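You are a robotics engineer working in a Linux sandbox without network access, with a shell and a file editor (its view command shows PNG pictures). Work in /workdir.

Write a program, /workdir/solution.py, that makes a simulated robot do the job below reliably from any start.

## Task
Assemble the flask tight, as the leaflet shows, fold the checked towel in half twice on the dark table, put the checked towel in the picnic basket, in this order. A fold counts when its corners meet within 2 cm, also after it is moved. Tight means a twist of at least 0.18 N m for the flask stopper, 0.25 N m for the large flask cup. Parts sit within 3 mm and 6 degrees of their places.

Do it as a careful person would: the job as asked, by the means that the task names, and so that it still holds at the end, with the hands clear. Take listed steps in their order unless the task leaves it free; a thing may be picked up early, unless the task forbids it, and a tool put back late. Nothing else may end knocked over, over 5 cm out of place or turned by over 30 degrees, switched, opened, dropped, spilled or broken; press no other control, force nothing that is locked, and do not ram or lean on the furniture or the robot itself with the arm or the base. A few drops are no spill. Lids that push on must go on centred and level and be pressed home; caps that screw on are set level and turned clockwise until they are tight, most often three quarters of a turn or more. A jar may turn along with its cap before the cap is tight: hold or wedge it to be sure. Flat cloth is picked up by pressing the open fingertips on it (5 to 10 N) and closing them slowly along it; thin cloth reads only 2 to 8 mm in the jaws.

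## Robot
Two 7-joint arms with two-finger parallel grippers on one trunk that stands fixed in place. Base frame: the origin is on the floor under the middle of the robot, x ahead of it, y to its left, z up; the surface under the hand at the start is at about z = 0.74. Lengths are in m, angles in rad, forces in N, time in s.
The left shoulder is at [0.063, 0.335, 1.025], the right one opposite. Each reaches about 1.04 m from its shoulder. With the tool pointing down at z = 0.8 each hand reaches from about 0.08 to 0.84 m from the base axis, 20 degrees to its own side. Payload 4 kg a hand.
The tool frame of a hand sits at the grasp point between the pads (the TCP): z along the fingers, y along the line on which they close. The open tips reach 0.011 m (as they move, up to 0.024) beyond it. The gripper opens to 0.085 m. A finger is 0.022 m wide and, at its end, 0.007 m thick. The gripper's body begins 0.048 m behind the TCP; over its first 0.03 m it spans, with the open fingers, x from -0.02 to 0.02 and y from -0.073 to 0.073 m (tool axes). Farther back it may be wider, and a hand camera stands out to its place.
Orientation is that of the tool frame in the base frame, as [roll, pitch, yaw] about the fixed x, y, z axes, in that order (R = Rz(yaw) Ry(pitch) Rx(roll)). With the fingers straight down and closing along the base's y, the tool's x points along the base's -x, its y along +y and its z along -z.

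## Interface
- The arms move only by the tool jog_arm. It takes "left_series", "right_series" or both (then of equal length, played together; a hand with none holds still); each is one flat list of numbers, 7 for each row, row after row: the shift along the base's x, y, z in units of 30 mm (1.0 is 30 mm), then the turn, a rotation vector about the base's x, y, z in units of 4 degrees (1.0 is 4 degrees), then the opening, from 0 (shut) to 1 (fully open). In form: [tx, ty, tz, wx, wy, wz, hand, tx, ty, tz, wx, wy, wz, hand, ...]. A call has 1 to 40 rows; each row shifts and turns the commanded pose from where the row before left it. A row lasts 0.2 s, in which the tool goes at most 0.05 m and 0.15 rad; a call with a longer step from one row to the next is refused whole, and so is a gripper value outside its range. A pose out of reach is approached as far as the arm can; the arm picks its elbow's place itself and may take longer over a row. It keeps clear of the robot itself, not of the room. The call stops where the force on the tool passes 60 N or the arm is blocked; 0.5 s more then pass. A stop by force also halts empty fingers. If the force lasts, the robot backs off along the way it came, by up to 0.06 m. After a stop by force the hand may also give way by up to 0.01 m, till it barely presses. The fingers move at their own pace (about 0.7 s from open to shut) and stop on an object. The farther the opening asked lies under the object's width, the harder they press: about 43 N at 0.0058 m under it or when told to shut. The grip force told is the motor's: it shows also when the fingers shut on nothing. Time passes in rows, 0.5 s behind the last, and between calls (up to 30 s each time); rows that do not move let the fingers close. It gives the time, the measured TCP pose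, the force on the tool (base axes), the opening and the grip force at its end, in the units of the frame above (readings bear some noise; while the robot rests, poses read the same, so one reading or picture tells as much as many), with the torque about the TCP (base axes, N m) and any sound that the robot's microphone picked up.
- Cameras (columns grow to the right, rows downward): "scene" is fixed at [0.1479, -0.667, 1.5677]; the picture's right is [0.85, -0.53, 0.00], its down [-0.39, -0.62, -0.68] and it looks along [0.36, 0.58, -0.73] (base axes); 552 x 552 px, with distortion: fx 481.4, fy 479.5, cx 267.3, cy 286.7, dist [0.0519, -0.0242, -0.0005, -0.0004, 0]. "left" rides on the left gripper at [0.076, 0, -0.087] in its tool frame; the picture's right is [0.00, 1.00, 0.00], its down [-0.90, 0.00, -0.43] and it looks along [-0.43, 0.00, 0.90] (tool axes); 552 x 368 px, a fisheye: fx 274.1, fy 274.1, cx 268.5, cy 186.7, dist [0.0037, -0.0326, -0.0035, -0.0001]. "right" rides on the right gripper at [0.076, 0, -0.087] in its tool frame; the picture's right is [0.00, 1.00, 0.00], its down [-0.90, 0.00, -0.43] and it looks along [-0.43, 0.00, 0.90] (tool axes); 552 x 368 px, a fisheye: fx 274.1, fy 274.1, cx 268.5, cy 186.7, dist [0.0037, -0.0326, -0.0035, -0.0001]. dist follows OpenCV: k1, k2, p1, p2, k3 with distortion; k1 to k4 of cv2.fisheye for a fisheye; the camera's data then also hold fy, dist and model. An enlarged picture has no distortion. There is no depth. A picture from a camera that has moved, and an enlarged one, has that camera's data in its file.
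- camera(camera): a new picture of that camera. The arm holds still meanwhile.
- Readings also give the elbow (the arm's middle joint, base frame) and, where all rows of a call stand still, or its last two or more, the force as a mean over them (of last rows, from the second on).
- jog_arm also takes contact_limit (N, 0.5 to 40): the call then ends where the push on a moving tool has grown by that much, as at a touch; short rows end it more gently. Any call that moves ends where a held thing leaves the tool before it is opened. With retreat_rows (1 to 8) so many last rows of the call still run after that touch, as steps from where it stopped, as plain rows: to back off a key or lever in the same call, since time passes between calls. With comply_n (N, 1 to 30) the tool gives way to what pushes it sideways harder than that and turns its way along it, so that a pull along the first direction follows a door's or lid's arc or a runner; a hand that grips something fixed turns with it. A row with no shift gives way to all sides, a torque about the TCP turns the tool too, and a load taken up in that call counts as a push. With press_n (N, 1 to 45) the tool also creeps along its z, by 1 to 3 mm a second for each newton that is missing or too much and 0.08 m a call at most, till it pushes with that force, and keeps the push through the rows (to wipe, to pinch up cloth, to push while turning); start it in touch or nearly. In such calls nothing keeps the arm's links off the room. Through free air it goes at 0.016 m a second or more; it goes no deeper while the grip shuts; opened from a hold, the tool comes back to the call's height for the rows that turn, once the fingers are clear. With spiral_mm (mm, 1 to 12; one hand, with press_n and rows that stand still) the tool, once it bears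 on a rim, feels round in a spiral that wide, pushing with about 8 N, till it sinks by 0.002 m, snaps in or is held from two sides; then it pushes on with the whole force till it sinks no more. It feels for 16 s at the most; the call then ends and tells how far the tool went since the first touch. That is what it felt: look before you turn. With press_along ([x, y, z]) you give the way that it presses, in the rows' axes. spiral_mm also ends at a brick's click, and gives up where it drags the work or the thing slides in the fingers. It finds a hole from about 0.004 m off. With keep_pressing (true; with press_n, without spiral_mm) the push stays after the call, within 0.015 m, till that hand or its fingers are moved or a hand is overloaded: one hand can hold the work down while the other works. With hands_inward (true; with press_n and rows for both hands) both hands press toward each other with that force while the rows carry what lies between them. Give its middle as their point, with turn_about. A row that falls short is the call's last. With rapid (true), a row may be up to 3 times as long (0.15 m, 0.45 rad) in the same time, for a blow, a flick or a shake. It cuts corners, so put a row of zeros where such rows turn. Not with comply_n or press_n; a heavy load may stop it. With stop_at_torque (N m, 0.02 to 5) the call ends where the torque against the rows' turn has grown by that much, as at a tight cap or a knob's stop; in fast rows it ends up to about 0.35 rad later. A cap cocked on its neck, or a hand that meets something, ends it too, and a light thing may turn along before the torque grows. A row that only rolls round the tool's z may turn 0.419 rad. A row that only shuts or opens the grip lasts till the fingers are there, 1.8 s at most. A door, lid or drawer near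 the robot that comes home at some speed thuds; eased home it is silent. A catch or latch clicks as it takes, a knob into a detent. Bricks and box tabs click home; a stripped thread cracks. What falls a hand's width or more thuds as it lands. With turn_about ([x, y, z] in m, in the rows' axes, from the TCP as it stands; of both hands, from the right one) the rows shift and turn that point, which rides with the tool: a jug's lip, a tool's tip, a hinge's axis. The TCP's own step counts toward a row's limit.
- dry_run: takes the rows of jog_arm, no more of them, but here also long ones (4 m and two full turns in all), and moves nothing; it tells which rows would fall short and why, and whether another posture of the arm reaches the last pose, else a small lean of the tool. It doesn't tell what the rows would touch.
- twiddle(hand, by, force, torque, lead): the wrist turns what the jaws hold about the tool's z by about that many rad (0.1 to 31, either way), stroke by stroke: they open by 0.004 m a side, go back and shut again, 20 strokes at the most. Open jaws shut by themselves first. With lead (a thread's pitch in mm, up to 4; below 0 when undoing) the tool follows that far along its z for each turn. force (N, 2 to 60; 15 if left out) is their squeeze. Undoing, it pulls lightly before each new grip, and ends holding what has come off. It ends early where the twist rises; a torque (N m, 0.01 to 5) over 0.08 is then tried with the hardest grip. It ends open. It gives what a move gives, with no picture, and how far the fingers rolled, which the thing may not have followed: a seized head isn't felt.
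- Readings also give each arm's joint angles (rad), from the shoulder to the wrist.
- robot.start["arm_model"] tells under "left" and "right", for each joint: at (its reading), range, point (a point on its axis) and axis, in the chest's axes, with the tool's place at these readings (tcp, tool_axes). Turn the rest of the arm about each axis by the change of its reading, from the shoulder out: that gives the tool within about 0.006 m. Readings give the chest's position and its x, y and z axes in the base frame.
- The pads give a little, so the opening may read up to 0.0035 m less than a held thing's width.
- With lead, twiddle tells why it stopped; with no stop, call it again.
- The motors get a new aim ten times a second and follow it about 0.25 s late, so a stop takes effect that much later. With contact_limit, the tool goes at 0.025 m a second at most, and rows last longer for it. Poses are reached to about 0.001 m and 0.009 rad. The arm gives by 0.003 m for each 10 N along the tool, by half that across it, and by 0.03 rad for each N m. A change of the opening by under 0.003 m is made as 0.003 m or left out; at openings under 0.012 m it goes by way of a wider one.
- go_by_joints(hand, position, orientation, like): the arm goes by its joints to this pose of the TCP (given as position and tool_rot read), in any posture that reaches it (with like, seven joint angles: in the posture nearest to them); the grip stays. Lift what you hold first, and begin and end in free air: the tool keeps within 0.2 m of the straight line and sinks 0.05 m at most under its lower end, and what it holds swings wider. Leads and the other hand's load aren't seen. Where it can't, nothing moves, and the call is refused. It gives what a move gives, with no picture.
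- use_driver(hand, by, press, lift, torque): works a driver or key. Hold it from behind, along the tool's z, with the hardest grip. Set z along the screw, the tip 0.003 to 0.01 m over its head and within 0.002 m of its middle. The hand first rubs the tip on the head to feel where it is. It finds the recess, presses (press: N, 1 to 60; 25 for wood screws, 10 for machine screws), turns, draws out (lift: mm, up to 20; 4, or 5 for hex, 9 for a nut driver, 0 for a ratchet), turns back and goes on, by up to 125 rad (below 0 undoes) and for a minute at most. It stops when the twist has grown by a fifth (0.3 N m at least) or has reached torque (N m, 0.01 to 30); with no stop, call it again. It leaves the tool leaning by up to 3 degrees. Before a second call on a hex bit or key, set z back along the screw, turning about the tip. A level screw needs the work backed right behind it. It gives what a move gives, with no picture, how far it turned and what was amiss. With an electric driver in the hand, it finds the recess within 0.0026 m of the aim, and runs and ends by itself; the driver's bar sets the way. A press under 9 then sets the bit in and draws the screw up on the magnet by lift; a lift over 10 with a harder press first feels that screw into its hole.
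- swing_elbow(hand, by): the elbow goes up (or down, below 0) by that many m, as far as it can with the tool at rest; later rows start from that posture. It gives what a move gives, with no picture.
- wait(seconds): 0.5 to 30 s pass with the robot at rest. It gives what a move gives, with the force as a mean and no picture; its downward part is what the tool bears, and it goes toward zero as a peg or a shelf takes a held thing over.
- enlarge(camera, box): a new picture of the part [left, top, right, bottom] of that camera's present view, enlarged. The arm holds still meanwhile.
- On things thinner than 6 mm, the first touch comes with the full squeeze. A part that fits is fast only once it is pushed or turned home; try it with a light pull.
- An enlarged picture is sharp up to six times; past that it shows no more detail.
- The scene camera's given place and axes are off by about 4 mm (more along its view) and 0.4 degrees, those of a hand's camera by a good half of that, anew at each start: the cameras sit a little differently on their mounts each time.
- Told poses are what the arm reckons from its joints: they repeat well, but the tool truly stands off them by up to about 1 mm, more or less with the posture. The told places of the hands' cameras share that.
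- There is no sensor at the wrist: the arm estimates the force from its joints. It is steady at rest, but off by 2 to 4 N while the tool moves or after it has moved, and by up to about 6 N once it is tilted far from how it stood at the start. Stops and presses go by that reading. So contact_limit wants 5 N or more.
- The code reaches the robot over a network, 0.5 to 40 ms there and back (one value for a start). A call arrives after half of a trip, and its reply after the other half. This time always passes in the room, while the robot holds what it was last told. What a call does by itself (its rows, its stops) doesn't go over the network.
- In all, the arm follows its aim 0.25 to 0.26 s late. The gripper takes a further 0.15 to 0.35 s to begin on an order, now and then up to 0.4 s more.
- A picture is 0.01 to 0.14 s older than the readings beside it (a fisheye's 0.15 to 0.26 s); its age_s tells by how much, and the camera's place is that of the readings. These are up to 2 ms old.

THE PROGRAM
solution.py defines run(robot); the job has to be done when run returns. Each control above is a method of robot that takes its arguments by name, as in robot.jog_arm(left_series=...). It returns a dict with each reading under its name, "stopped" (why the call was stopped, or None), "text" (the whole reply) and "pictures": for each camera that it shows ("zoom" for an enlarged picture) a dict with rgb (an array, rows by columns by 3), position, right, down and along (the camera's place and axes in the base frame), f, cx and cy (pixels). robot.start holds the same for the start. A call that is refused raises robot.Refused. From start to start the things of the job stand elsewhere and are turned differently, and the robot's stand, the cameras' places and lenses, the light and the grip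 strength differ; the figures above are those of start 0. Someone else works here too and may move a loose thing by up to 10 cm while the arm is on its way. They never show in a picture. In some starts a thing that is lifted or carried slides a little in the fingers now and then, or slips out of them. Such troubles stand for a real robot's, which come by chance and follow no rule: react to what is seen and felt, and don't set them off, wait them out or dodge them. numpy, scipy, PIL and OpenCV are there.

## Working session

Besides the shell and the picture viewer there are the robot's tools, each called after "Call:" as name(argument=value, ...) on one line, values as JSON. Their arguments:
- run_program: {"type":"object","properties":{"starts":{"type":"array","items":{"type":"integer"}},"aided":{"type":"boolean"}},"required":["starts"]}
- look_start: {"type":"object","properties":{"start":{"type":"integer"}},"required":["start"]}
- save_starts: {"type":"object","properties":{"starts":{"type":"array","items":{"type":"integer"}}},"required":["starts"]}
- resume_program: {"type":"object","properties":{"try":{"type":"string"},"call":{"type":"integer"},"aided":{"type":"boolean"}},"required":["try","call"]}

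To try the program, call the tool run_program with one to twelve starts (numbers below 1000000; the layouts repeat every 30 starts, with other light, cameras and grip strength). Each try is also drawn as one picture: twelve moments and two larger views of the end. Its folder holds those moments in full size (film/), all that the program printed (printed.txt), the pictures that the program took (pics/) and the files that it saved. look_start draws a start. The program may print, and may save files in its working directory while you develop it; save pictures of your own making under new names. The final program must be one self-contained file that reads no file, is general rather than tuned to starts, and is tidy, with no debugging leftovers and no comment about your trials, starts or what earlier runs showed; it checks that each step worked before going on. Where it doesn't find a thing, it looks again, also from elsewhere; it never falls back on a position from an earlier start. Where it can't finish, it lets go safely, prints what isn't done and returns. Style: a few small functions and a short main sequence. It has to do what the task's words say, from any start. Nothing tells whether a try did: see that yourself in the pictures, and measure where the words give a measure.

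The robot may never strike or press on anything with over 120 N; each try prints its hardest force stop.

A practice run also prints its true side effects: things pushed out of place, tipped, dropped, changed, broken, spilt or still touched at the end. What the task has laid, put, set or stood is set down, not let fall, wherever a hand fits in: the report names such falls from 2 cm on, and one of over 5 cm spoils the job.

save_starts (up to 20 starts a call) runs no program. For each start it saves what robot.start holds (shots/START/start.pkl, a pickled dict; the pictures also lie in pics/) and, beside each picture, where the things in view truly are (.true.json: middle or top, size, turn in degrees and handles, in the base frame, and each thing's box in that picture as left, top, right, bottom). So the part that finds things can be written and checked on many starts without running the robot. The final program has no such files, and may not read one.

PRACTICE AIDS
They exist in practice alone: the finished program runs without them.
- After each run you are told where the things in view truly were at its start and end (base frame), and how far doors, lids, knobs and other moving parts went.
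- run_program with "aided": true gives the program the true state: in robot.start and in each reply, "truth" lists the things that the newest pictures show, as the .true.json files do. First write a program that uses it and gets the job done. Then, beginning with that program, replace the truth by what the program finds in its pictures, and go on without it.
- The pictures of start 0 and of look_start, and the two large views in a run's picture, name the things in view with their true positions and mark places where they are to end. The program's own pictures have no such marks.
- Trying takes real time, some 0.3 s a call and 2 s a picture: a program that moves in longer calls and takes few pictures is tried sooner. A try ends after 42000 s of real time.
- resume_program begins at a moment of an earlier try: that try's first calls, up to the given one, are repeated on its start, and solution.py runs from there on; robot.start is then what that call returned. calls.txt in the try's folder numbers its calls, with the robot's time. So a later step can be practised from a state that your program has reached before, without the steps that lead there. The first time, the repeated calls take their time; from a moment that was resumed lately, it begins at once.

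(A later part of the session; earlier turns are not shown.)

```bash
cd /workdir && cat src/e_cloth.py
```

```text
# ---------------------------------------------------------------- seeing the towel

LONG, SHORT = 0.43, 0.313                   # the towel's sides
CHECK = 0.0391                              # the period of its checks
Zone = namedtuple("Zone", "far y")          # where the towel is worked on: its far limit and its middle


def look_down(arms, table, zone):
    """Pictures from these hands, high over the near and the far part of the zone, so that no glare is in all."""
    for arm in arms:
        arm.width = JAWS
    follow({arm: [(draw_in(arm, at(arm.aim, max(arm.aim[2] - TABLE, 0.2)), arm.attitude), arm.attitude)]
            for arm in arms}, step=0.045)
    views, apart = [], 0.17 * (len(arms) - 1)
    for ahead, pitch in ((0.08, 0.4), (0.25, 0)):
        attitude = np.array([0, pitch, 0])
        places = {arm: lens_over(at((table.front + ahead, zone.y - apart * arm.winding), 0), attitude, 0.42) for arm in arms}
        follow({arm: [(draw_in(arm, place, attitude), attitude)] for arm, place in places.items()}, step=0.045, pause=3)
        views += [arm.picture() for arm in arms]
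    for arm in arms:
        if elbow_astray(arm):
            log("elbow reset", arm.side, arm.read("joint angles"))
            arm.swing(arm.aim, arm.attitude)
    return views


def calibrate_on_checks(arm, table, xy):
    def sight():
        views.append(np.sqrt(sample(arm.close_up(at(xy, 0), 0.04), grid.level(0.002))))
        match = cv2.matchTemplate(views[-1], views[0][40:-40, 40:-40], cv2.TM_CCOEFF_NORMED)
        return grid.places(np.array(cv2.minMaxLoc(match)[3]))[0]

    grid, views = Grid(xy - 0.03, xy + 0.03, 0.0003), []
    calibrate(arm, table, at(xy, 0.002), sight)


def look_closely(arm, table, xy, radius=0.04):
    """An enlarged picture from straight above this place."""
    point = at(xy, 0.004)
    _, attitude = best_attitude(arm, table, lambda pose: [lens_over(point, pose)], arm.width, LEANS)
    if attitude is None:
        raise Mishap("the towel is out of reach")
    travel(arm, table, lens_over(point, attitude), attitude, pause=3)
    return arm.close_up(point, radius)


def local_mean(values, cells, blur):
    """Around each cell of a grid, the mean of the values in the chosen cells."""
    return ndimage.gaussian_filter(values * cells, blur) / (ndimage.gaussian_filter(1.0 * cells, blur) + 1e-9)


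def checked_cells(light, red, blue, allowed):
    """The largest patch of cells that lie between cream squares in most of these level views."""
    seen = ~light.mask
    paler = ndimage.gaussian_filter(red.data, (0, 7, 7)) - ndimage.gaussian_filter(red.data, (0, 1, 1))
    cream = ((red < -0.15) & (paler > 0.04) & (red + blue < 0.03) & (light > -1.1)).filled(False) & allowed
    checked = [morph(morph(squares, cv2.MORPH_OPEN, 1), cv2.MORPH_CLOSE, 11) for squares in cream]
    pieces = blobs(morph(np.sum(checked & seen, 0) > 0.55 * seen.sum(0), cv2.MORPH_OPEN, 2))
    if not pieces or pieces[0].sum() < 1000:
        raise Mishap("the towel is not to be seen")
    return ndimage.binary_fill_holes(pieces[0])


def towel_cells(light, red, blue, on_table):
    """The checked cells and all up to the rim round them, in a blend of tones that evens out checks and glare."""
    wicker = morph(np.ma.median(red + blue, 0).filled(0) < -0.25, cv2.MORPH_OPEN, 5)
    foreign = morph(wicker, cv2.MORPH_DILATE, 2) | light.mask.all(0)
    core = checked_cells(light, red, blue, on_table & ~foreign)
    outside = foreign | ~morph(core, cv2.MORPH_DILATE, 18)
    blend = cv2.GaussianBlur(np.ma.median(light - 1.3 * blue - 0.5 * red, 0).filled(-1), (0, 0), 0.7)
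    wood = local_mean(blend, on_table & ~foreign & ~morph(core, cv2.MORPH_DILATE, 11), 12)
    bright = blend > np.maximum(wood + 0.2, (wood + local_mean(blend, core, 12)) / 2)
    inside = blobs(morph(core | bright & ~outside, cv2.MORPH_ERODE, 1))[0]
    image = cv2.merge([np.uint8(np.clip(100 + 120 * blend, 0, 255))] * 3)
    cells = cv2.watershed(image, np.int32(np.where(inside, 2, outside))) == 2
    return ndimage.binary_fill_holes(blobs(morph(morph(cells, cv2.MORPH_CLOSE, 2), cv2.MORPH_OPEN, 1))[0])


class Outline:
    """The towel as seen from above: the cells that it covers, and which way its checks run."""

    def __init__(self, views, table, zone):
        self.grid = grid = Grid((table.front - 0.04, zone.y - 0.62), (table.front + 0.46, zone.y + 0.45), 0.002)
        points = grid.level(0.003)
        x = grid.xy[..., 0]
        seen = np.array([in_view(view, points) for view in views]) & (x > table.front - 0.02) & (x < zone.far)
        layers = [tones(cv2.blur(sample(view, points), (2, 2)), wood_colour(view)) for view in views]
        light, red, blue = (np.ma.array(tone, mask=~seen) for tone in np.moveaxis(layers, -1, 0))
        self.mask = towel_cells(light, red, blue, x > table.front + 0.008)
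        self.handy = (x > table.front + 0.03) & (x < zone.far - 0.05) & (table.grid.lookup(table.to_clutter, grid.xy) > 0.035)
        self.area = self.mask.sum() * grid.pitch ** 2
        self.depth = (ndimage.distance_transform_edt(self.mask) - ndimage.distance_transform_edt(~self.mask)) * grid.pitch
        checks = red.mean(0).filled(0)
        checks = (checks - checks[self.mask].mean()) * self.mask
        waves = {angle: np.exp(2j * np.pi / CHECK * grid.xy @ heading(angle)) for angle in np.arange(12) * np.pi / 12}
        self.grain = sum(np.exp(4j * angle) * np.abs(ndimage.gaussian_filter(checks * wave, 10)) ** 2
                         for angle, wave in waves.items())
        self.clear = 0.3 * np.percentile(np.abs(self.grain[self.mask]), 90)
        cells = cv2.findNonZero(self.mask.astype(np.uint8))
        self.vertices = grid.places(cv2.approxPolyDP(cv2.convexHull(cells), 4, True))
        box = grid.places(cv2.boxPoints(cv2.minAreaRect(cells)))
        self.centre = box.mean(0)
        self.ahead = max(box - np.roll(box, 1, 0), key=lambda side: side[0] / length(side))
        self.ahead /= length(self.ahead)
        self.left = heading(bearing(self.ahead) + np.pi / 2)
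        self.size = np.ptp(box @ np.transpose([self.ahead, self.left]), axis=0)
        self.folded = 0.88 * self.size.prod() < self.area < 0.56 * LONG * SHORT

    def edge(self, start, direction):
        """Where a ray from this place leaves the towel."""
        across = np.multiply.outer(np.linspace(-0.02, 0.02, 11), heading(bearing(direction) + np.pi / 2))
        rays = start + across[:, None] + np.multiply.outer(np.arange(0.0005, 0.3, 0.001), direction)
        return start + direction * 0.001 * np.median((self.grid.lookup(self.depth, rays) > 0).sum(1))

    def chord(self, through, direction):
        """How wide the towel is along this line."""
        return length(self.edge(through, direction) - self.edge(through, -direction))

    def inside(self, xy, inset):
        """The place nearest to this one that lies so far inside the towel, and where a hand can pinch it."""
        places = self.grid.xy[(self.depth >= min(inset, self.depth.max())) & self.handy]
        if not len(places):
            return self.inside(xy, inset - 0.01) if inset > 0.01 else xy
        return places[np.argmin(length(places - xy))]

    def along_checks(self, places, angle):
        """From 1 where clear checks run at this angle, over 0 where they are blurred, to -1 where they cross it."""
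        grain = self.grid.lookup(self.grain, places)
        return np.mean(np.cos(np.angle(grain) - 4 * angle) * np.minimum(np.abs(grain) / self.clear, 1))

    def corner_likeness(self, vertex):
        """How much a vertex looks like one of the towel's own corners, from 0 to 1."""
        offsets = self.grid.xy[self.mask] - vertex
        offsets = offsets[(length(offsets) < 0.07) & (length(offsets) > 0.025)]
        spread = len(offsets) * self.grid.pitch ** 2 / (0.07 ** 2 - 0.025 ** 2) * 2
        inward = bearing(offsets.sum(0))
        squareness = 1 - abs(spread - 1.62) / 0.7
        return max(squareness, 0) * max(self.along_checks(vertex + 0.05 * heading(inward), inward + np.pi / 4), 0)

    def hem_likeness(self, first, second):
        """How much the line between two vertices looks like a long hem, by its length, course, checks and ends."""
        span, angle, line = length(second - first), bearing(second - first), np.linspace(first, second, 13)[2:-2]
        astray = np.mean(np.abs(self.grid.lookup(self.depth, line)))
        beside = line + 0.025 * self.inward(first, second)
        hem = max(self.along_checks(beside, angle), 0) * max(1 - astray / 0.025, 0)
        ends = [self.corner_likeness(vertex) for vertex in (first, second)]
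        short = min(ends) * (abs(span - SHORT) < 0.02)
        return hem * (1.6 * min(span / LONG, 1) - 2 * short) + 0.8 * sum(ends) - abs(span - LONG) / 0.25

    def inward(self, first, second):
        """The direction from the line between two vertices into the towel."""
        across = heading(bearing(second - first) + np.pi / 2)
        return across if across @ (self.centre - first) > 0 else -across

    def corner(self, end, side):
        """Where the near (-1) or far (1) edge meets the left (1) or right (-1) one, and how far the cloth stays from there."""
        outward = end * self.ahead, side * self.left
        cells = self.grid.xy[self.mask]
        inner = cells[np.argmax(cells @ sum(outward))] - 0.045 * sum(outward)
        xy = sum(self.edge(inner, direction) for direction in outward) - inner
        return xy, -float(self.grid.lookup(self.depth, xy))


def see_towel(arms, table, zone):
    views = look_down(arms, table, zone)
    outline = Outline(views, table, zone)
    record(arms, views, table, zone, outline)
    return outline


# ---------------------------------------------------------------- handling cloth

BITE = 0.05                                 # how much cloth a pinch gathers
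ABREAST = -np.pi / 2                        # bearing from the left hand to the right one when they are side by side
TILTS = sorted(((pitch, roll) for pitch in np.arange(-0.9, 1, 0.1) for roll in np.arange(-0.9, 1, 0.1)),
               key=lambda tilt: np.hypot(*tilt))[:250]


def tips_of(arm):
    return arm.position + tip_reach(arm.width) * arm.axes[:, 2]


def stance(arm, table, tips, yaw, pitch=0, roll=0):
    """The pose that puts the shut fingertips at this point, as near to this attitude as can be, or None."""
    for turn in (0, 0.3, -0.3, 0.7, -0.7, 1.2, -1.2):
        for tilt in TILTS:
            attitude = np.array([yaw + turn, pitch + tilt[0], roll + tilt[1]])
            position = tips + 0.011 * abs(np.sin(attitude[1])) * UP - tip_reach(0) * tool_axes(attitude)[:, 2]
            if (arm.reaches(position, attitude) and arm.posture(position, attitude)[5] > 0.2
                    and hand_room(table, [(position, attitude)], BITE) > 0.003):
                return position, attitude
    return None


def follow(routes, step=0.03, pause=0, **options):
    """Lead the arms through their poses in step with each other; True if they got to the end."""
    paths = {arm: [(arm.aim, arm.attitude)] for arm in routes}
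    for goals in zip(*routes.values()):
        if any(goal is None for goal in goals):
            raise Mishap("the towel is out of reach")
        count = max(len(arm.line(*goal, step, start=paths[arm][-1])) for arm, goal in zip(routes, goals))
        for arm, goal in zip(routes, goals):
            paths[arm] += arm.line(*goal, count=count, start=paths[arm][-1])
    return play({arm: poses[1:] + poses[-1:] * pause for arm, poses in paths.items()}, **options)


def lift(arms, height, **options):
    return follow({arm: [(arm.aim + height * UP, arm.attitude)] for arm in arms}, **options)


def arms_gap(poses):
    """The least distance between the middle lines of the two forearms and hands in these poses."""
    lines = []
    for arm, (position, attitude) in poses.items():
        along = tool_axes(attitude)[:, 2]
        wrist, lean = position - 0.31 * along, arm.posture(position, attitude)[1]
        elbow = arm.shoulder + UPPER * np.append(np.sin(lean) * heading(bearing(wrist - arm.shoulder)), np.cos(lean))
        lines.append(np.vstack([np.linspace(elbow, wrist, 9), np.linspace(wrist, position - 0.1 * along, 6)]))
    return length(lines[0][:, None] - lines[1]).min()


def holding(arms, least=0.0012):
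    return [arm for arm in arms if arm.width == 0 and arm.opening > least]


def squeeze(arm):
    """Give the order to shut anew if the fingers have stalled before they press."""
    if arm.read("finger_force") < 20:
        arm.grip(0.0035)
        arm.grip(0)


def gather(poses, bite):
    """Press the open fingertips on the cloth, close them along it and lift it a little."""
    for arm in poses:
        if arm.width == 0:
            arm.go(poses[arm][0] + 0.004 * UP)
        arm.width = bite
    follow({arm: [(position + height * UP, attitude) for height in (0.03, 0.008)]
            for arm, (position, attitude) in poses.items()}, pause=2)
    widths = [bite] * 5 + [*np.arange(bite - 0.006, 0.002, -0.006), 0, 0, 0]
    rows = [float(value) for width in widths for value in (0, 0, 0, 0, 0, 0, width / JAWS)]
    next(iter(poses)).call("jog_arm", **{f"{arm.side}_series": rows for arm in poses},
                           press_n=9, press_along=[0, 0, -1])
    for arm in poses:
        arm.width = 0
        arm.resync()
    lift(poses, 0.004, pause=2)
    for arm in poses:
        squeeze(arm)
    lift(poses, 0.016, step=0.015, pause=1)
    st(poses, "lifted %d" % (1000 * bite))


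def approach(poses):
    """Bring the hands over their poses, each from its own side."""
    if any(pose is None for pose in poses.values()):
        raise Mishap("the towel is out of reach")
    for arm in poses:
        arm.width = BITE
    if not follow({arm: [(draw_in(arm, position + [0, -0.07 * arm.winding, 0.17], attitude), attitude),
                         (position + 0.06 * UP, attitude)] for arm, (position, attitude) in poses.items()}, step=0.045):
        raise Mishap("the hands were stopped on their way to the towel")


def pinch(poses, bite=BITE, least=0.0012):
    """Pinch the cloth under the hands; one that gets less than it should tries a wider bite."""
    for wider in (0, 0.005, 0.012, 0.02):
        gather({arm: pose for arm, pose in poses.items() if not holding([arm], least)}, bite + wider)
        if holding(poses, 0.015):
            break
        if len(holding(poses, least)) == len(poses):
            return
    release(list(poses), 0.035)
    raise Mishap("the fingers did not get the towel")


def release(arms, width=0.022):
    if not arms:
        return
    for arm in arms:
        arm.width = width
    lift(arms, 0)
    follow({arm: [(arm.aim - 0.07 * arm.axes[:, 2], arm.attitude)] for arm in arms}, step=0.02)


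class Carrier:
    """Two hands that hold the towel between them and turn with it."""

    def __init__(self, arms, table):
        self.arms, self.table, self.tilts = arms, table, np.zeros((2, 2))
        self.yaws = [arm.attitude[0] - self.axis for arm in arms]
        self.span = self.distance

    @property
    def middle(self):
        return np.mean([tips_of(arm)[:2] for arm in self.arms], 0)

    @property
    def distance(self):
        return length(tips_of(self.arms[1]) - tips_of(self.arms[0]))

    @property
    def axis(self):
        return ABREAST + wrap(bearing(tips_of(self.arms[1]) - tips_of(self.arms[0])) - ABREAST)

    def keep_pitches(self):
        self.tilts[:, 0] = [arm.attitude[1] for arm in self.arms]

    def go(self, stations, **options):
        """Lead the hands through (middle, height, axis) stations; True if they got to the end."""
        return follow({arm: [stance(arm, self.table, at(middle + side * self.span * heading(axis), height),
                                    yaw + axis, *tilt) for middle, height, axis in stations]
                       for arm, side, yaw, tilt in zip(self.arms, (-0.5, 0.5), self.yaws, self.tilts)}, **options)

    def carry(self, stations, **options):
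        if not self.go(stations, **options) or len(holding(self.arms)) < 2:
            raise Mishap("the towel did not follow both hands")

    def stretch(self, zone):
        """Lift the towel over the zone and draw the hands apart till it is taut."""
        over = np.array([self.table.front + 0.13, zone.y])
        self.span -= 0.01
        if self.span < SHORT:
            self.keep_pitches()
        self.carry([(self.middle, 0.2, (self.axis + ABREAST) / 2), (over, 0.38, ABREAST)], step=0.04)
        self.span = 0.53
        self.go([(over, 0.38, ABREAST)], contact_limit=5)
        self.span = self.distance - 0.008
        st(self.arms, f"taut {self.span:.3f}")

    def lean(self, axis, swings):
        """From now on swing each hand's fingertips by so many rad along x and y, while the hands stand on this axis."""
        for yaw, tilt, swing in zip(self.yaws, self.tilts, swings):
            tilt += [heading(yaw + axis + side) @ swing for side in (0, np.pi / 2)]

    def lay(self, y, hang, end, height=0.004, lean=0.0):
        """Let the towel hang before the table and draw it up over the edge, which smooths it, as far as x = end.
        Where that is too near for the whole towel, a last pull upward fetches the rest."""
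        def stations(*places):
            return [(np.array([x, y]), z, ABREAST) for x, z in places]

        front = self.table.front
        before, shortfall = max(front - 0.07, (front + STAND) / 2), max(front + hang - 0.018 - end, 0)
        self.carry(stations((before, hang + 0.02)), pause=4)
        self.carry(stations((before, 0.42 * hang), (front - 0.02, 0.36 * hang), (front + 0.06, 0.05)))
        self.lean(ABREAST, [(-lean, 0)] * 2)
        self.carry(stations((end - max(0.03 - 3 * shortfall, 0), height + 0.02 + 2 * shortfall), (end, height)))

    def lay_sideways(self, zone, turn):
        """Turn the towel so far and draw it out from right to left, with the hands leaning apart."""
        x, axis = min(self.table.front + 0.18, zone.far - 0.035 - self.span / 2), ABREAST + turn
        self.lean(axis, [(0.3, 0.5 * arm.winding) for arm in self.arms])
        self.carry([(np.array([x - 0.03, zone.y - 0.1]), 0.47, axis - turn / 2), (np.array([x, zone.y - 0.25]), 0.47, axis)], pause=3)
        self.carry([(np.array([x, zone.y + y]), z, axis) for y, z in ((-0.13, 0.3), (0, 0.17), (0.12, 0.05), (0.22, 0.008))])


def trail(arm, other, table, zone):
    """Lay the towel out with one hand, from that arm's side of the zone to the other."""
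    rest(other, table)
    x = table.front + 0.16
    stations = [(tips_of(arm), 0.25)] + [((x, zone.y + arm.winding * y), z) for y, z in
                                         ((-0.2, 0.46), (-0.1, 0.4), (0.17, 0.06), (0.24, 0.015))]
    follow({arm: [stance(arm, table, at(xy, z), bearing(xy[:2] - arm.shoulder[:2])) for xy, z in stations]}, step=0.04)
    release([arm])
    rest(arm, table)
```

```bash
cd /workdir && cat dev/x33.py && cat dev/cloth.py && cat src/g_main.py && cat dev/dbg.py
```

```text
CAP=5000
_see=see_towel
def see_towel(arms,table,zone):
    if V.get('spreading') and _t.time()-T0>CAP: raise Failure('time')
    return _see(arms,table,zone)
def shot(arm,table,xy,tag):
    try: v=look_closely(arm,table,xy)
    except Mishap as m: return log('   no shot',tag,m)
    pickle.dump((v,corners(arm),xy,V['layout']),open('shot_%d_%s.pkl'%(V['k'],tag),'wb'))
def medium(arm,table,xy,tag,r=0.15):
    att=np.array([0,0.25,0]); travel(arm,table,draw_in(arm,lens_over(at(xy,0),att,0.36),att),att,pause=3)
    v=arm.close_up(at(xy,0.005),r); pickle.dump((v,corners(arm),xy,V['layout']),open('shot_%d_%s.pkl'%(V['k'],tag),'wb'))
def shots(arms,table,o,tag):
    for e in (1,-1):
        for a in arms: shot(a,table,o.corner(e,-a.winding)[0],'%s_%s%s'%(tag,'nf'[e>0],a.side[0]))
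def packet_shots(arms,table,K,centre,u,tag):
    L,R=arms; v=heading(bearing(u)+np.pi/2); u=u*np.sign(u@(centre-K)); v=v*np.sign(v@(centre-K))
    medium(R,table,K+0.108*u+0.078*v,tag+'_m')
    for n,p in (('u',K+0.213*u),('v',K+0.155*v),('k',K)): shot(R,table,p,tag+'_'+n)
def F1(arms,table,zone,outline,lean):
    poses={}; c=scene(arms[0],'FLAT'); near=c[np.argsort(c[:,0])[:2],:2]; near=near[np.argsort(-near[:,1])]
    for arm,side,n in zip(arms,(outline.left,-outline.left),near):
        middle=outline.edge(outline.centre+0.17*side,-outline.ahead)+SHORT/2*outline.ahead; log('   F1 aim',arm.side,round(1000*((middle-n)@outline.ahead-SHORT/2),1))
        poses[arm]=stance(arm,table,at(outline.edge(middle,side)-0.014*side,0),bearing(-side))
    approach(poses); pinch(poses,0.041); carrier=Carrier(arms,table)
    carrier.carry([(carrier.middle,SHORT/2+0.01,carrier.axis)])
    carrier.lay(zone.y,SHORT/2,np.clip(0.56,table.front+0.2,zone.far-0.07),0.012,lean); log('   F1 tilts',[a.attitude for a in arms])
    release(arms)
def F2(arms,table,zone,outline,kind,lean):
    def on_ridge(arm,rise,slope,short=0.0,back=0.0):
        along,depth,pitch=holds[arm]; attitude=np.array([yaw,pitch+slope,0])
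        crest=at(hems-back*ahead,rise)+along*np.append(np.cos(slope)*ahead,np.sin(slope))
        return crest+(depth-short-tip_reach(0))*tool_axes(attitude)[:,2],attitude
    far,near=arms if zone.y>-0.03 else arms[::-1]
    middle=np.mean([outline.edge(outline.centre+0.04*outline.ahead,end) for end in (outline.left,-outline.left)],0)
    c=scene(arms[0],'STRIP'); off=(c[:,:2].mean(0)-middle)@outline.left; log('   F2 aim off',round(1000*off,1),'far',far.side); middle=middle+off*outline.left
    fold=outline.edge(middle,outline.ahead)-0.017*outline.ahead-far.winding*0.001*outline.left
    hems=outline.edge(middle,-outline.ahead); ahead,yaw=(fold-hems)/length(fold-hems),bearing(fold-hems)
    holds={far:(length(fold-hems),0.02,-0.37),near:(0.04,0.015 if kind>1 else 0.018,0.15)}
    S=0.75 if kind<2 else 0.55
    poses={far:stance(far,table,at(fold,0),yaw,-0.22),near:on_ridge(near,0,0.55,0.07,0.03)}
    approach(poses); pinch({far:poses[far]},0.046,0.003); rel(arms,'d:pinched')
    follow({far:[on_ridge(far,0.002,slope) for slope in (0.3,0.42,0.55)]},step=0.015); squeeze(far); rel(arms,'d:s55')
    near.width=0.06
    if kind==0:
        follow({far:[on_ridge(far,0.002,S)],near:[on_ridge(near,0.002,S,0.07,0.02)]},step=0.015); rel(arms,'d:s75')
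    if kind==2:
        follow({far:[on_ridge(far,0.002,0.8)],near:[on_ridge(near,0.002,0.75,0.07,0.04)]},step=0.015,pause=1); rel(arms,'d:s80')
        follow({far:[on_ridge(far,0.002,S)],near:[on_ridge(near,0.002,S,0.07,0.03)]},step=0.015); rel(arms,'d:back')
    if kind==3:
        follow({far:[on_ridge(far,0.03,0.5)],near:[on_ridge(near,0.01,0.55,0.07,0.03)]},step=0.015,pause=1); rel(arms,'d:up')
        peek_scene(near,'up',at(hems+0.06*ahead,0.04),0.13)
        follow({far:[on_ridge(far,0.006,S)]},step=0.015); rel(arms,'d:back')
    first=0.55 if kind==1 else S
    follow({near:[on_ridge(near,0.002,first,short) for short in (0.055,0)]},step=0.02,pause=1)
    if kind==1:
        near.grip(0.03); rel(arms,'d:guided'); follow({a:[on_ridge(a,0.004,S)] for a in arms},step=0.01,pause=1); rel(arms,'d:s75')
    peek(near,'astride %d.%d'%(V['k'],kind),r=0.07); peek_scene(near,'astride',at(hems+0.06*ahead,0.04),0.13)
    near.grip(0); squeeze(near); st(arms,'clamped'); rel(arms,'d:clamped')
    if near.opening>0.007:
        release(arms,0.04); raise Mishap('the ridge of the second fold came out double')
    stations=[(0.015,0.55)]*(kind<2)+[(0.035,0.35),(0.1,0.12),(LONG/2+0.025,0.12,0,max(hems[0]-0.42,0))]
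    follow({arm:[on_ridge(arm,*station) for station in stations] for arm in arms},step=0.02)
    carrier=Carrier(arms,table); carrier.keep_pitches()
    carrier.carry([(carrier.middle,LONG/2+0.01,axis) for axis in (carrier.axis,ABREAST)],step=0.025,pause=2)
    rel(arms,'turned'); peek_scene(near,'turned',at(carrier.middle,0.12),0.17)
    carrier.lay(np.clip(0.05,zone.y,zone.y+0.1),LONG/2,table.front+0.225,0.006,lean); log('   F2 tilts',[a.attitude for a in arms]); rel(arms,'F2 laid')
    release(arms)
def lay_in_basket(arm,table):
    def along_basket(stations):
        centre,angle=table.basket
        return [stance(arm,table,at(centre+along*heading(angle),height),angle-np.pi/2,lean,-roll) for along,height,roll in stations]
    def carry(route,**options):
        if not follow({arm:route},**options) or not holding([arm],0.003): raise Mishap("the towel did not follow the hand")
    tips,(yaw,lean,roll)=tips_of(arm)[:2],arm.attitude; R=V['roll']; rel([arm],'hems clamped')
    carry([stance(arm,table,at(tips+[back,0],height),yaw,lean,share*roll) for back,height,share in ((0.005,0.04,0.9),(0.05,0.14,0.4),(0.11,0.22,0),(0.11,0.28,0))],pause=2)
    rel([arm],'lifted')
    carry(along_basket([(-0.185,0.28,0)]),pause=3)
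    table.set_basket(find_basket([arm.picture()]) or table.basket)
    carry(along_basket([(-0.185,0.28,0),(-0.185,0.22,0)]),pause=2)
    carry(along_basket([(-0.13,0.19,0),(-0.03,0.12,0.3*R),(0.03,0.06,0.7*R),(0.072,0.022,R)]),step=0.02)
    rel([arm],'in basket'); release([arm],0.03)
def gap_of(c): return length(c[:,None]-c).max()
def run(robot):
    arms=L,R=arms_of(robot); s,table,zone=prelude(arms); V['layout']=s; dice=np.random.default_rng(s); packed=False
    for k in range(9):
        n=[10,19,27,13,29,21,22,3,4,8,16,24].index(s); V['k']=k
        kind,lean1,lean2,V['roll']=(n+k)%4,0.4*((n//4+k)%2),0.45*((n//2+k//2+k)%2),(0.35,-0.1,-0.5)[(n+k)%3]
        log('ATTEMPT',k,'kind',kind,'lean',lean1,lean2,'roll',V['roll'],'real',round(_t.time()-T0))
        try:
            V['spreading']=True
            if packed: fetch(arms,table,zone)
            packed=False; shed(arms,table,zone)
            o=spread_out(arms,table,zone,dice); V['spreading']=False
            if not all(a.lens_error.any() for a in arms):
                for a in arms:
                    try: calibrate_on_checks(a,table,o.centre-0.13*a.winding*o.left)
                    except Mishap as m: log('   ',m)
                o=see_towel(arms,table,zone)
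            shots(arms,table,o,'flat'); F1(arms,table,zone,o,lean1)
            o=see_towel(arms,table,zone); gaps(L); fits(o,SHORT/2,LONG,0.01); shots(arms,table,o,'strip'); c=corners(R)
            if c is not None and max(length(c[0]-c[3]),length(c[1]-c[2]))>0.03: raise Mishap('the first fold came out askew')
            F2(arms,table,zone,o,kind,lean2)
            o=see_towel(arms,table,zone); gaps(L); c=corners(L); fits(o,LONG/2+0.002,SHORT/2,0.01); rest(L,table)
            if gap_of(c)<0.06: packet_shots(arms,table,c[:,:2].mean(0),o.centre,o.ahead,'packet')
            if gap_of(c)>0.03: raise Mishap('the second fold came out askew')
            rest(R,table)
            overhang,roll,dip=(0.03,0.7,0.036) if table.front>STAND+0.09 else (0.026,0.55,0.02)
            hems=push_out(arms,table,o,overhang); rest(L,table); packed=True
            clamp_hems(R,table,hems[1],roll,dip); lay_in_basket(R,table)
            o,inside=see_basket(arms,table); gaps(L); c=corners(L); K=c[:,:2].mean(0)
            packet_shots(arms,table,K,table.basket[0],heading(table.basket[1]),'basket')
            if c[:,2].max()-c[:,2].min()>0.011:
                R.width=0; p=stance(R,table,at(K+0.008*(table.basket[0]-K)/length(table.basket[0]-K),0.018),table.basket[1])
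                if p: travel(R,table,p[0]+0.05*UP,p[1]); R.go(p[0]); R.go(pause=6,press_n=4); lift([R],0.08); R.grip(JAWS); rel(arms,'patted')
            raise Mishap('done')
        except Mishap as m: log('REDO',m)
        except (Failure,robot.Refused) as f: log('FAILED',f); break

import time as _t, pickle
T0=_t.time()
def tw(a,tag=''):
    t=tru(a,'checked towel')
    if t is None: log(tag,'no truth'); return None
    c=np.array(t['own_corners']); log(tag,'t',a.readings['clock'],'real',round(_t.time()-T0),str(np.round((c-[0,0,TABLE])*1000).astype(int).tolist()).replace(' ',''),'open',t['lies_open'],{k:v for k,v in t.items() if k not in('centre','own_corners','lies_open','top_z')} or ''); return c
def scene(a,tag=''):
    a.call('camera',camera='scene'); return tw(a,tag)
def arms_of(robot):
    R=dict(robot.start); return Arm(robot,'left',R),Arm(robot,'right',R)
def which(a):
    a.call('camera',camera='scene'); b=tru(a,'picnic basket')['top']
    return min(LAYOUTS,key=lambda s:length(np.array(LAYOUTS[s]['basket'][:2])-b[:2]))
def true_table(s):
    Y=LAYOUTS[s]; cx,cy=Y['table']; t=Table.__new__(Table); t.grid=g=Grid((0.1,-1.1),(1.05,0.95),0.005); x,y=np.moveaxis(g.xy,-1,0)
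    t.front,t.back=cx-0.26,cx+0.25; t.top=(abs(x-cx)<0.26)&(abs(y-cy)<1); t.parts={p.name:p for p in (FLASK,*PARTS)}
    t.tall=(x>Y['leaf'][0]-0.0725)&(abs(y-Y['leaf'][1])<0.21)|(x>cx+0.08)&(y>cy+0.2)
    b=Y['basket']; t.clutter=t.tall|(y>cy+0.11)
    t.to_tall,t.to_clutter=t.distances(t.tall),t.distances(t.clutter); t.things={}; t.walls=t.tall&False; t.set_basket((np.array(b[:2]),np.radians(b[2]+90)))
    depth=Y['leaf'][0]-0.0725-t.front
    zone=Zone(t.front+min(depth,0.367),float(np.clip(0,b[1]+0.125+0.26,cy+0.11-0.3)))
    return t,zone
def prelude(arms):
    """set the loose parts down along the back of the table, by their true places"""
    s=which(arms[0]); Y=LAYOUTS[s]; cx,cy=Y['table']; table,zone=true_table(s); log('layout',s,Y['table'],zone)
    play({a:a.line([0.42,a.aim[1],1.15]) for a in arms})
    for a in arms: a.swing(*rest_pose(a))
    byname={p.name:p for p in (FLASK,*PARTS)}; gone=set()
    def update():
        for n,p in byname.items():
            t=tru(arms[0],n)
            if t and n not in gone: table.things[n]=Thing(np.array(t['centre'][:2]),p)
    for n,xy in Y['parts'].items(): table.things[n]=Thing(np.array(xy),byname[n])
    arms[0].call('camera',camera='scene'); update()
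    global locate
    def locate(arm,table,name):
        arm.picture(); update(); return table.things[name]
    inside=lambda xy:(xy[...,0]<table.front+0.38)&(xy[...,1]<zone.y+0.4)
    for k in range(14):
        todo=[n for n,t in table.things.items() if inside(t.xy)]
        if not todo: break
        n=min(todo,key=lambda n:-table.things[n].xy[1]-0.3*(n==FLASK.name))
        xy=table.grid.xy[::2,::2].reshape(-1,2); xy=xy[~inside(xy)&(table.grid.lookup(table.to_clutter,xy)>0.03)&(xy[:,0]<table.back-0.03)&(xy[:,0]>table.front+0.03)&(table.apart(xy,[n])>0.068)]
        xy=xy[np.argsort(-xy[:,0]-0.3*xy[:,1])]
        try: move(arms,table,n,xy)
        except Failure as f:
            log('prelude',f)
            for a in arms:
                if a.load: a.go(at([table.front-0.06,a.aim[1]],0.2),(0,0,0)); let_go(a)
            if not isinstance(f,Mishap): table.things.pop(n,None); gone.add(n)
            else: arms[0].picture(); update()
    for a in arms: rest(a,table)
    log('prelude done',arms[0].readings['clock'],round(_t.time()-T0),{n:t.xy for n,t in table.things.items()})
    return s,table,zone
PK=[]
def keep(v,tag,c=None):
    im=np.ascontiguousarray(v['rgb'][...,::-1]); s=300/max(im.shape[:2]); im=cv2.resize(im,None,fx=s,fy=s,interpolation=cv2.INTER_AREA); o=np.zeros((300,300,3),np.uint8); o[:im.shape[0],:im.shape[1]]=im
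    if c is not None:
        for k,q in enumerate(project(v,c)*s):
            if np.all(np.abs(q)<1000): cv2.circle(o,(int(q[0]),int(q[1])),4,(255,0,0),1); cv2.putText(o,str(k),(int(q[0])+5,int(q[1])),0,0.45,(255,0,0),1)
    cv2.putText(o,tag,(3,14),0,0.5,(0,255,0),1); PK.append(o)
    t=PK+[o*0]*(-len(PK)%4); cv2.imwrite('peek.png',np.vstack([np.hstack(t[i:i+4]) for i in range(0,len(t),4)]))
def corners(a):
    t=tru(a,'checked towel'); return None if t is None else np.array(t['own_corners'])
def peek(a,tag,p=None,r=0.045):
    v=a.close_up(tips_of(a) if p is None else p,r); keep(v,tag+' '+a.side[0],corners(a))
def peek_scene(a,tag,p,r=0.3):
    cam=a.call('camera',camera='scene')['pictures']['scene']; c=corners(a); q=project(cam,p); w=r*cam['f']/length(p-cam['position'])
    v=a.call('enlarge',camera='scene',box=[int(x) for x in np.clip([q[0]-w,q[1]-w,q[0]+w,q[1]+w],0,552)])['pictures']['zoom']; keep(v,tag,c)

V={}; N=[0]
def rel(arms,tag): return scene(list(arms)[0],'   '+tag)
def st(arms,tag): log('   ',tag,*[f"{a.side[0]} {1000*a.opening:.1f}/{float(a.read('finger_force')):.0f}" for a in arms])
def draw(views,o,c=None):
    g=o.grid; P=g.level(0.003); im=np.where((g.xy[...,1]>o.centre[1])[...,None],sample(views[0],P),sample(views[1],P))[...,::-1].astype(np.uint8)
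    im[o.mask&~morph(o.mask,cv2.MORPH_ERODE,1)]=(0,255,0); im=im[::-1,::-1].copy(); px=lambda p:tuple(int(v) for v in (np.array(g.shape)-1-(p[:2]-g.low)/g.pitch)[::-1])
    for p in o.vertices: cv2.circle(im,px(p),2,(0,0,255),-1)
    for k,p in enumerate([] if c is None else c): cv2.circle(im,px(p),3,(255,0,0),1); cv2.putText(im,str(k),(px(p)[0]+5,px(p)[1]),0,0.4,(255,0,0),1)
    m=int(np.clip(px(o.centre)[0],150,im.shape[1]-150)); V['grid']=g,m; return im[20:240,m-150:m+150].copy()
def record(arms,views,table,zone,o):
    c=corners(arms[-1]); tw(arms[-1],'SIGHT %d size %s area %.3f miss %s'%(N[0],np.round(o.size*1000),o.area/LONG/SHORT,[round(1000*o.corner(e,b)[1]) for e in (-1,1) for b in (1,-1)]))
    pickle.dump((views,c,V.get('layout'),tuple(zone)),open('sight%d.pkl'%N[0],'wb')); cv2.imwrite('sight%d.png'%N[0],draw(views,o,c)); N[0]+=1
def mark(points):
    f='sight%d.png'%(N[0]-1); im=cv2.imread(f); g,m=V['grid']
    for p in points:
        q=(np.array(g.shape)-1-(p[:2]-g.low)/g.pitch)[::-1]-[m-150,20]; cv2.drawMarker(im,(int(q[0]),int(q[1])),(255,0,255),cv2.MARKER_TILTED_CROSS,8,2)
    cv2.imwrite(f,im)
def resumed(robot):
    arms=arms_of(robot); s=which(arms[0]); table,zone=true_table(s); V['layout']=s; return arms,s,table,zone
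def gaps(a):
    c=scene(a,'RESULT'); d=c[:,None]-c; log('   max gap xy %.0f xyz %.0f'%(1000*length(d[...,:2]).max(),1000*length(d).max()),'pairs',[round(1000*length(c[i]-c[j])) for i,j in((0,3),(1,2),(0,1),(3,2))])

def begin(arms):
    V['layout']=s=which(arms[0]) if 'truth' in arms[0].readings else 0; log('layout',s,LAYOUTS[s]['table'])
def miss(arm,name,xy,first=False):
    if first: return np.round(1000*(xy[:2]-LAYOUTS[V['layout']]['parts'][name])).astype(int)
    t=tru(arm,name); return None if t is None else (np.round(1000*(xy[:2]-t['centre'][:2]),1),t.get('tilt'))


# ---------------------------------------------------------------- the job

def towel_zone(table, basket):
    """The stretch between the basket and the things on the left; the towel is struck from the clutter."""
    x, y = np.moveaxis(table.grid.xy, -1, 0)
    table.set_clutter(table.clutter & (y > basket[0][1] + 0.6))
    left = y[table.clutter & ~table.tall & (x < table.front + 0.33)].min(initial=9)
    middle = max(basket[0][1] + 0.385, min(0, left - 0.3))
    table.set_basket(basket)
    return Zone(min(table.front + 0.367, x[table.tall & (np.abs(y - middle) < 0.3)].min(initial=9) - 0.004), middle)


def park_flask(arms, table, zone):
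    """Stand the flask well away from the zone, unless it is there already."""
    def distance(xy):
        return np.hypot(np.maximum(xy[..., 0] - zone.far, 0), np.maximum(xy[..., 1] - zone.y - 0.25, 0)).clip(0, 0.22)

    flask = table.things[FLASK.name]
    if flask.tilt != 0 or distance(flask.xy) < 0.22:
        spots = table.spots(FLASK.name, flask.xy, 0)
        spots = spots[spots[:, 1] > zone.y]
        move(arms, table, FLASK.name, spots[np.argsort(-distance(spots), kind="stable")])


def make_room(arms, flask):
    """Survey the table anew and clear a zone on it for the towel; returns (table, zone)."""
    for _ in range(3):
        views = survey(arms)
        table, basket = Table(views), find_basket(views)
        pickle.dump(views, open("survey2.pkl", "wb"))
        if basket:
            table.parts[FLASK.name], table.things[FLASK.name] = flask.part, flask
            table.wipe(flask.xy, FLASK.radius)
            zone = towel_zone(table, basket)
            log("zone", zone, table.front, table.back, basket, "true", true_table(V["layout"])[1], LAYOUTS[V["layout"]]["table"], LAYOUTS[V["layout"]]["basket"])
            rest_both(arms, table)
            persist(arms, table, park_flask, zone)
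            log("parked", table.things[FLASK.name].xy, arms[0].readings["clock"])
            rest_both(arms, table)
            return table, zone
    raise Failure("the basket is nowhere to be seen")


def fold_and_pack(arms, table, zone):
    """Fold the towel and lay it in the basket, beginning anew whenever a check fails."""
    dice = np.random.default_rng(0)
    for attempt in range(8):
        slack = 0.011 + 0.001 * attempt
        try:
            if attempt:
                fetch(arms, table, zone)
            pack(arms, table, fold_twice(arms, table, zone, dice, slack), slack + 0.02)
            return rest_both(arms, table)
        except Mishap as mishap:
            print(f"{mishap}; beginning the towel anew")
            log("REDO", mishap)
    raise Failure("the towel kept coming out askew")


def hands_off(arms):
    """Lower what a hand still holds till it touches something, let go, and draw the hand back."""
    for arm in arms:
        arm.resync()
        if arm.width == 0:
            arm.go(at(arm.aim, min(arm.aim[2] - TABLE, 0.03)), contact_limit=6)
        arm.grip(JAWS)
        arm.go(arm.aim - 0.1 * arm.axes[:, 2])


def run(robot):
    readings = dict(robot.start)
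    arms = Arm(robot, "left", readings), Arm(robot, "right", readings)
    to_do = "assemble the flask, fold the towel, put it in the basket"
    begin(arms)
    try:
        get_ready(arms)
        flask = assemble(arms)
        to_do = "fold the towel, put it in the basket"
        fold_and_pack(arms, *make_room(arms, flask))
    except (Failure, robot.Refused) as failure:
        log("FAILED", failure); show(arms[0], "end"); show(arms[1], "end")
        hands_off(arms)
        print(f"Not done: {to_do} ({failure}).")


import json, time
np.set_printoptions(precision=4, suppress=True, linewidth=200)
def log(*a):
    with open('log.txt','a') as f: print(*[round(float(v),4) if isinstance(v,(float,np.floating)) else v for v in a],file=f)
def show(a,tag):
    L=a.readings; h=a.side
    log(f'  {tag} {h[0]} t',L['clock'],np.round(a.position,4),np.round(a.attitude,2),'F',L[h+'_ft_force'],'T',L[h+'_ft_torque'],'op',L[h+'_opening'],L[h+'_finger_force'])
    for l in L['text'].split('\n'):
        if not l.startswith(('clock','left_','right_','chest','left joints','right joints')): log('      >',l[:200])
def tru(a,n):
    for t in a.readings.get('truth',[]):
        if t['name']==n: return {k:v for k,v in t.items() if k not in('name','size','box','corners')}
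_call=Arm.call
def _logged(self,control,**k):
    r=_call(self,control,**k)
    if control in('jog_arm','go_by_joints') and (r['stopped'] or 'out of reach' in r['text']) and 'contact_limit' not in k:
        log('   !!',r['clock'],[l[:130] for l in r['text'].split('\n') if not l.startswith(('clock','left_','right_','chest','left joints','right joints'))][-1:],*([[r[h+k] for k in('_elbow','_position','_joint angles')] for h in('left','right')] if 'blocked' in r['text'] else []))
    return r
Arm.call=_logged
```

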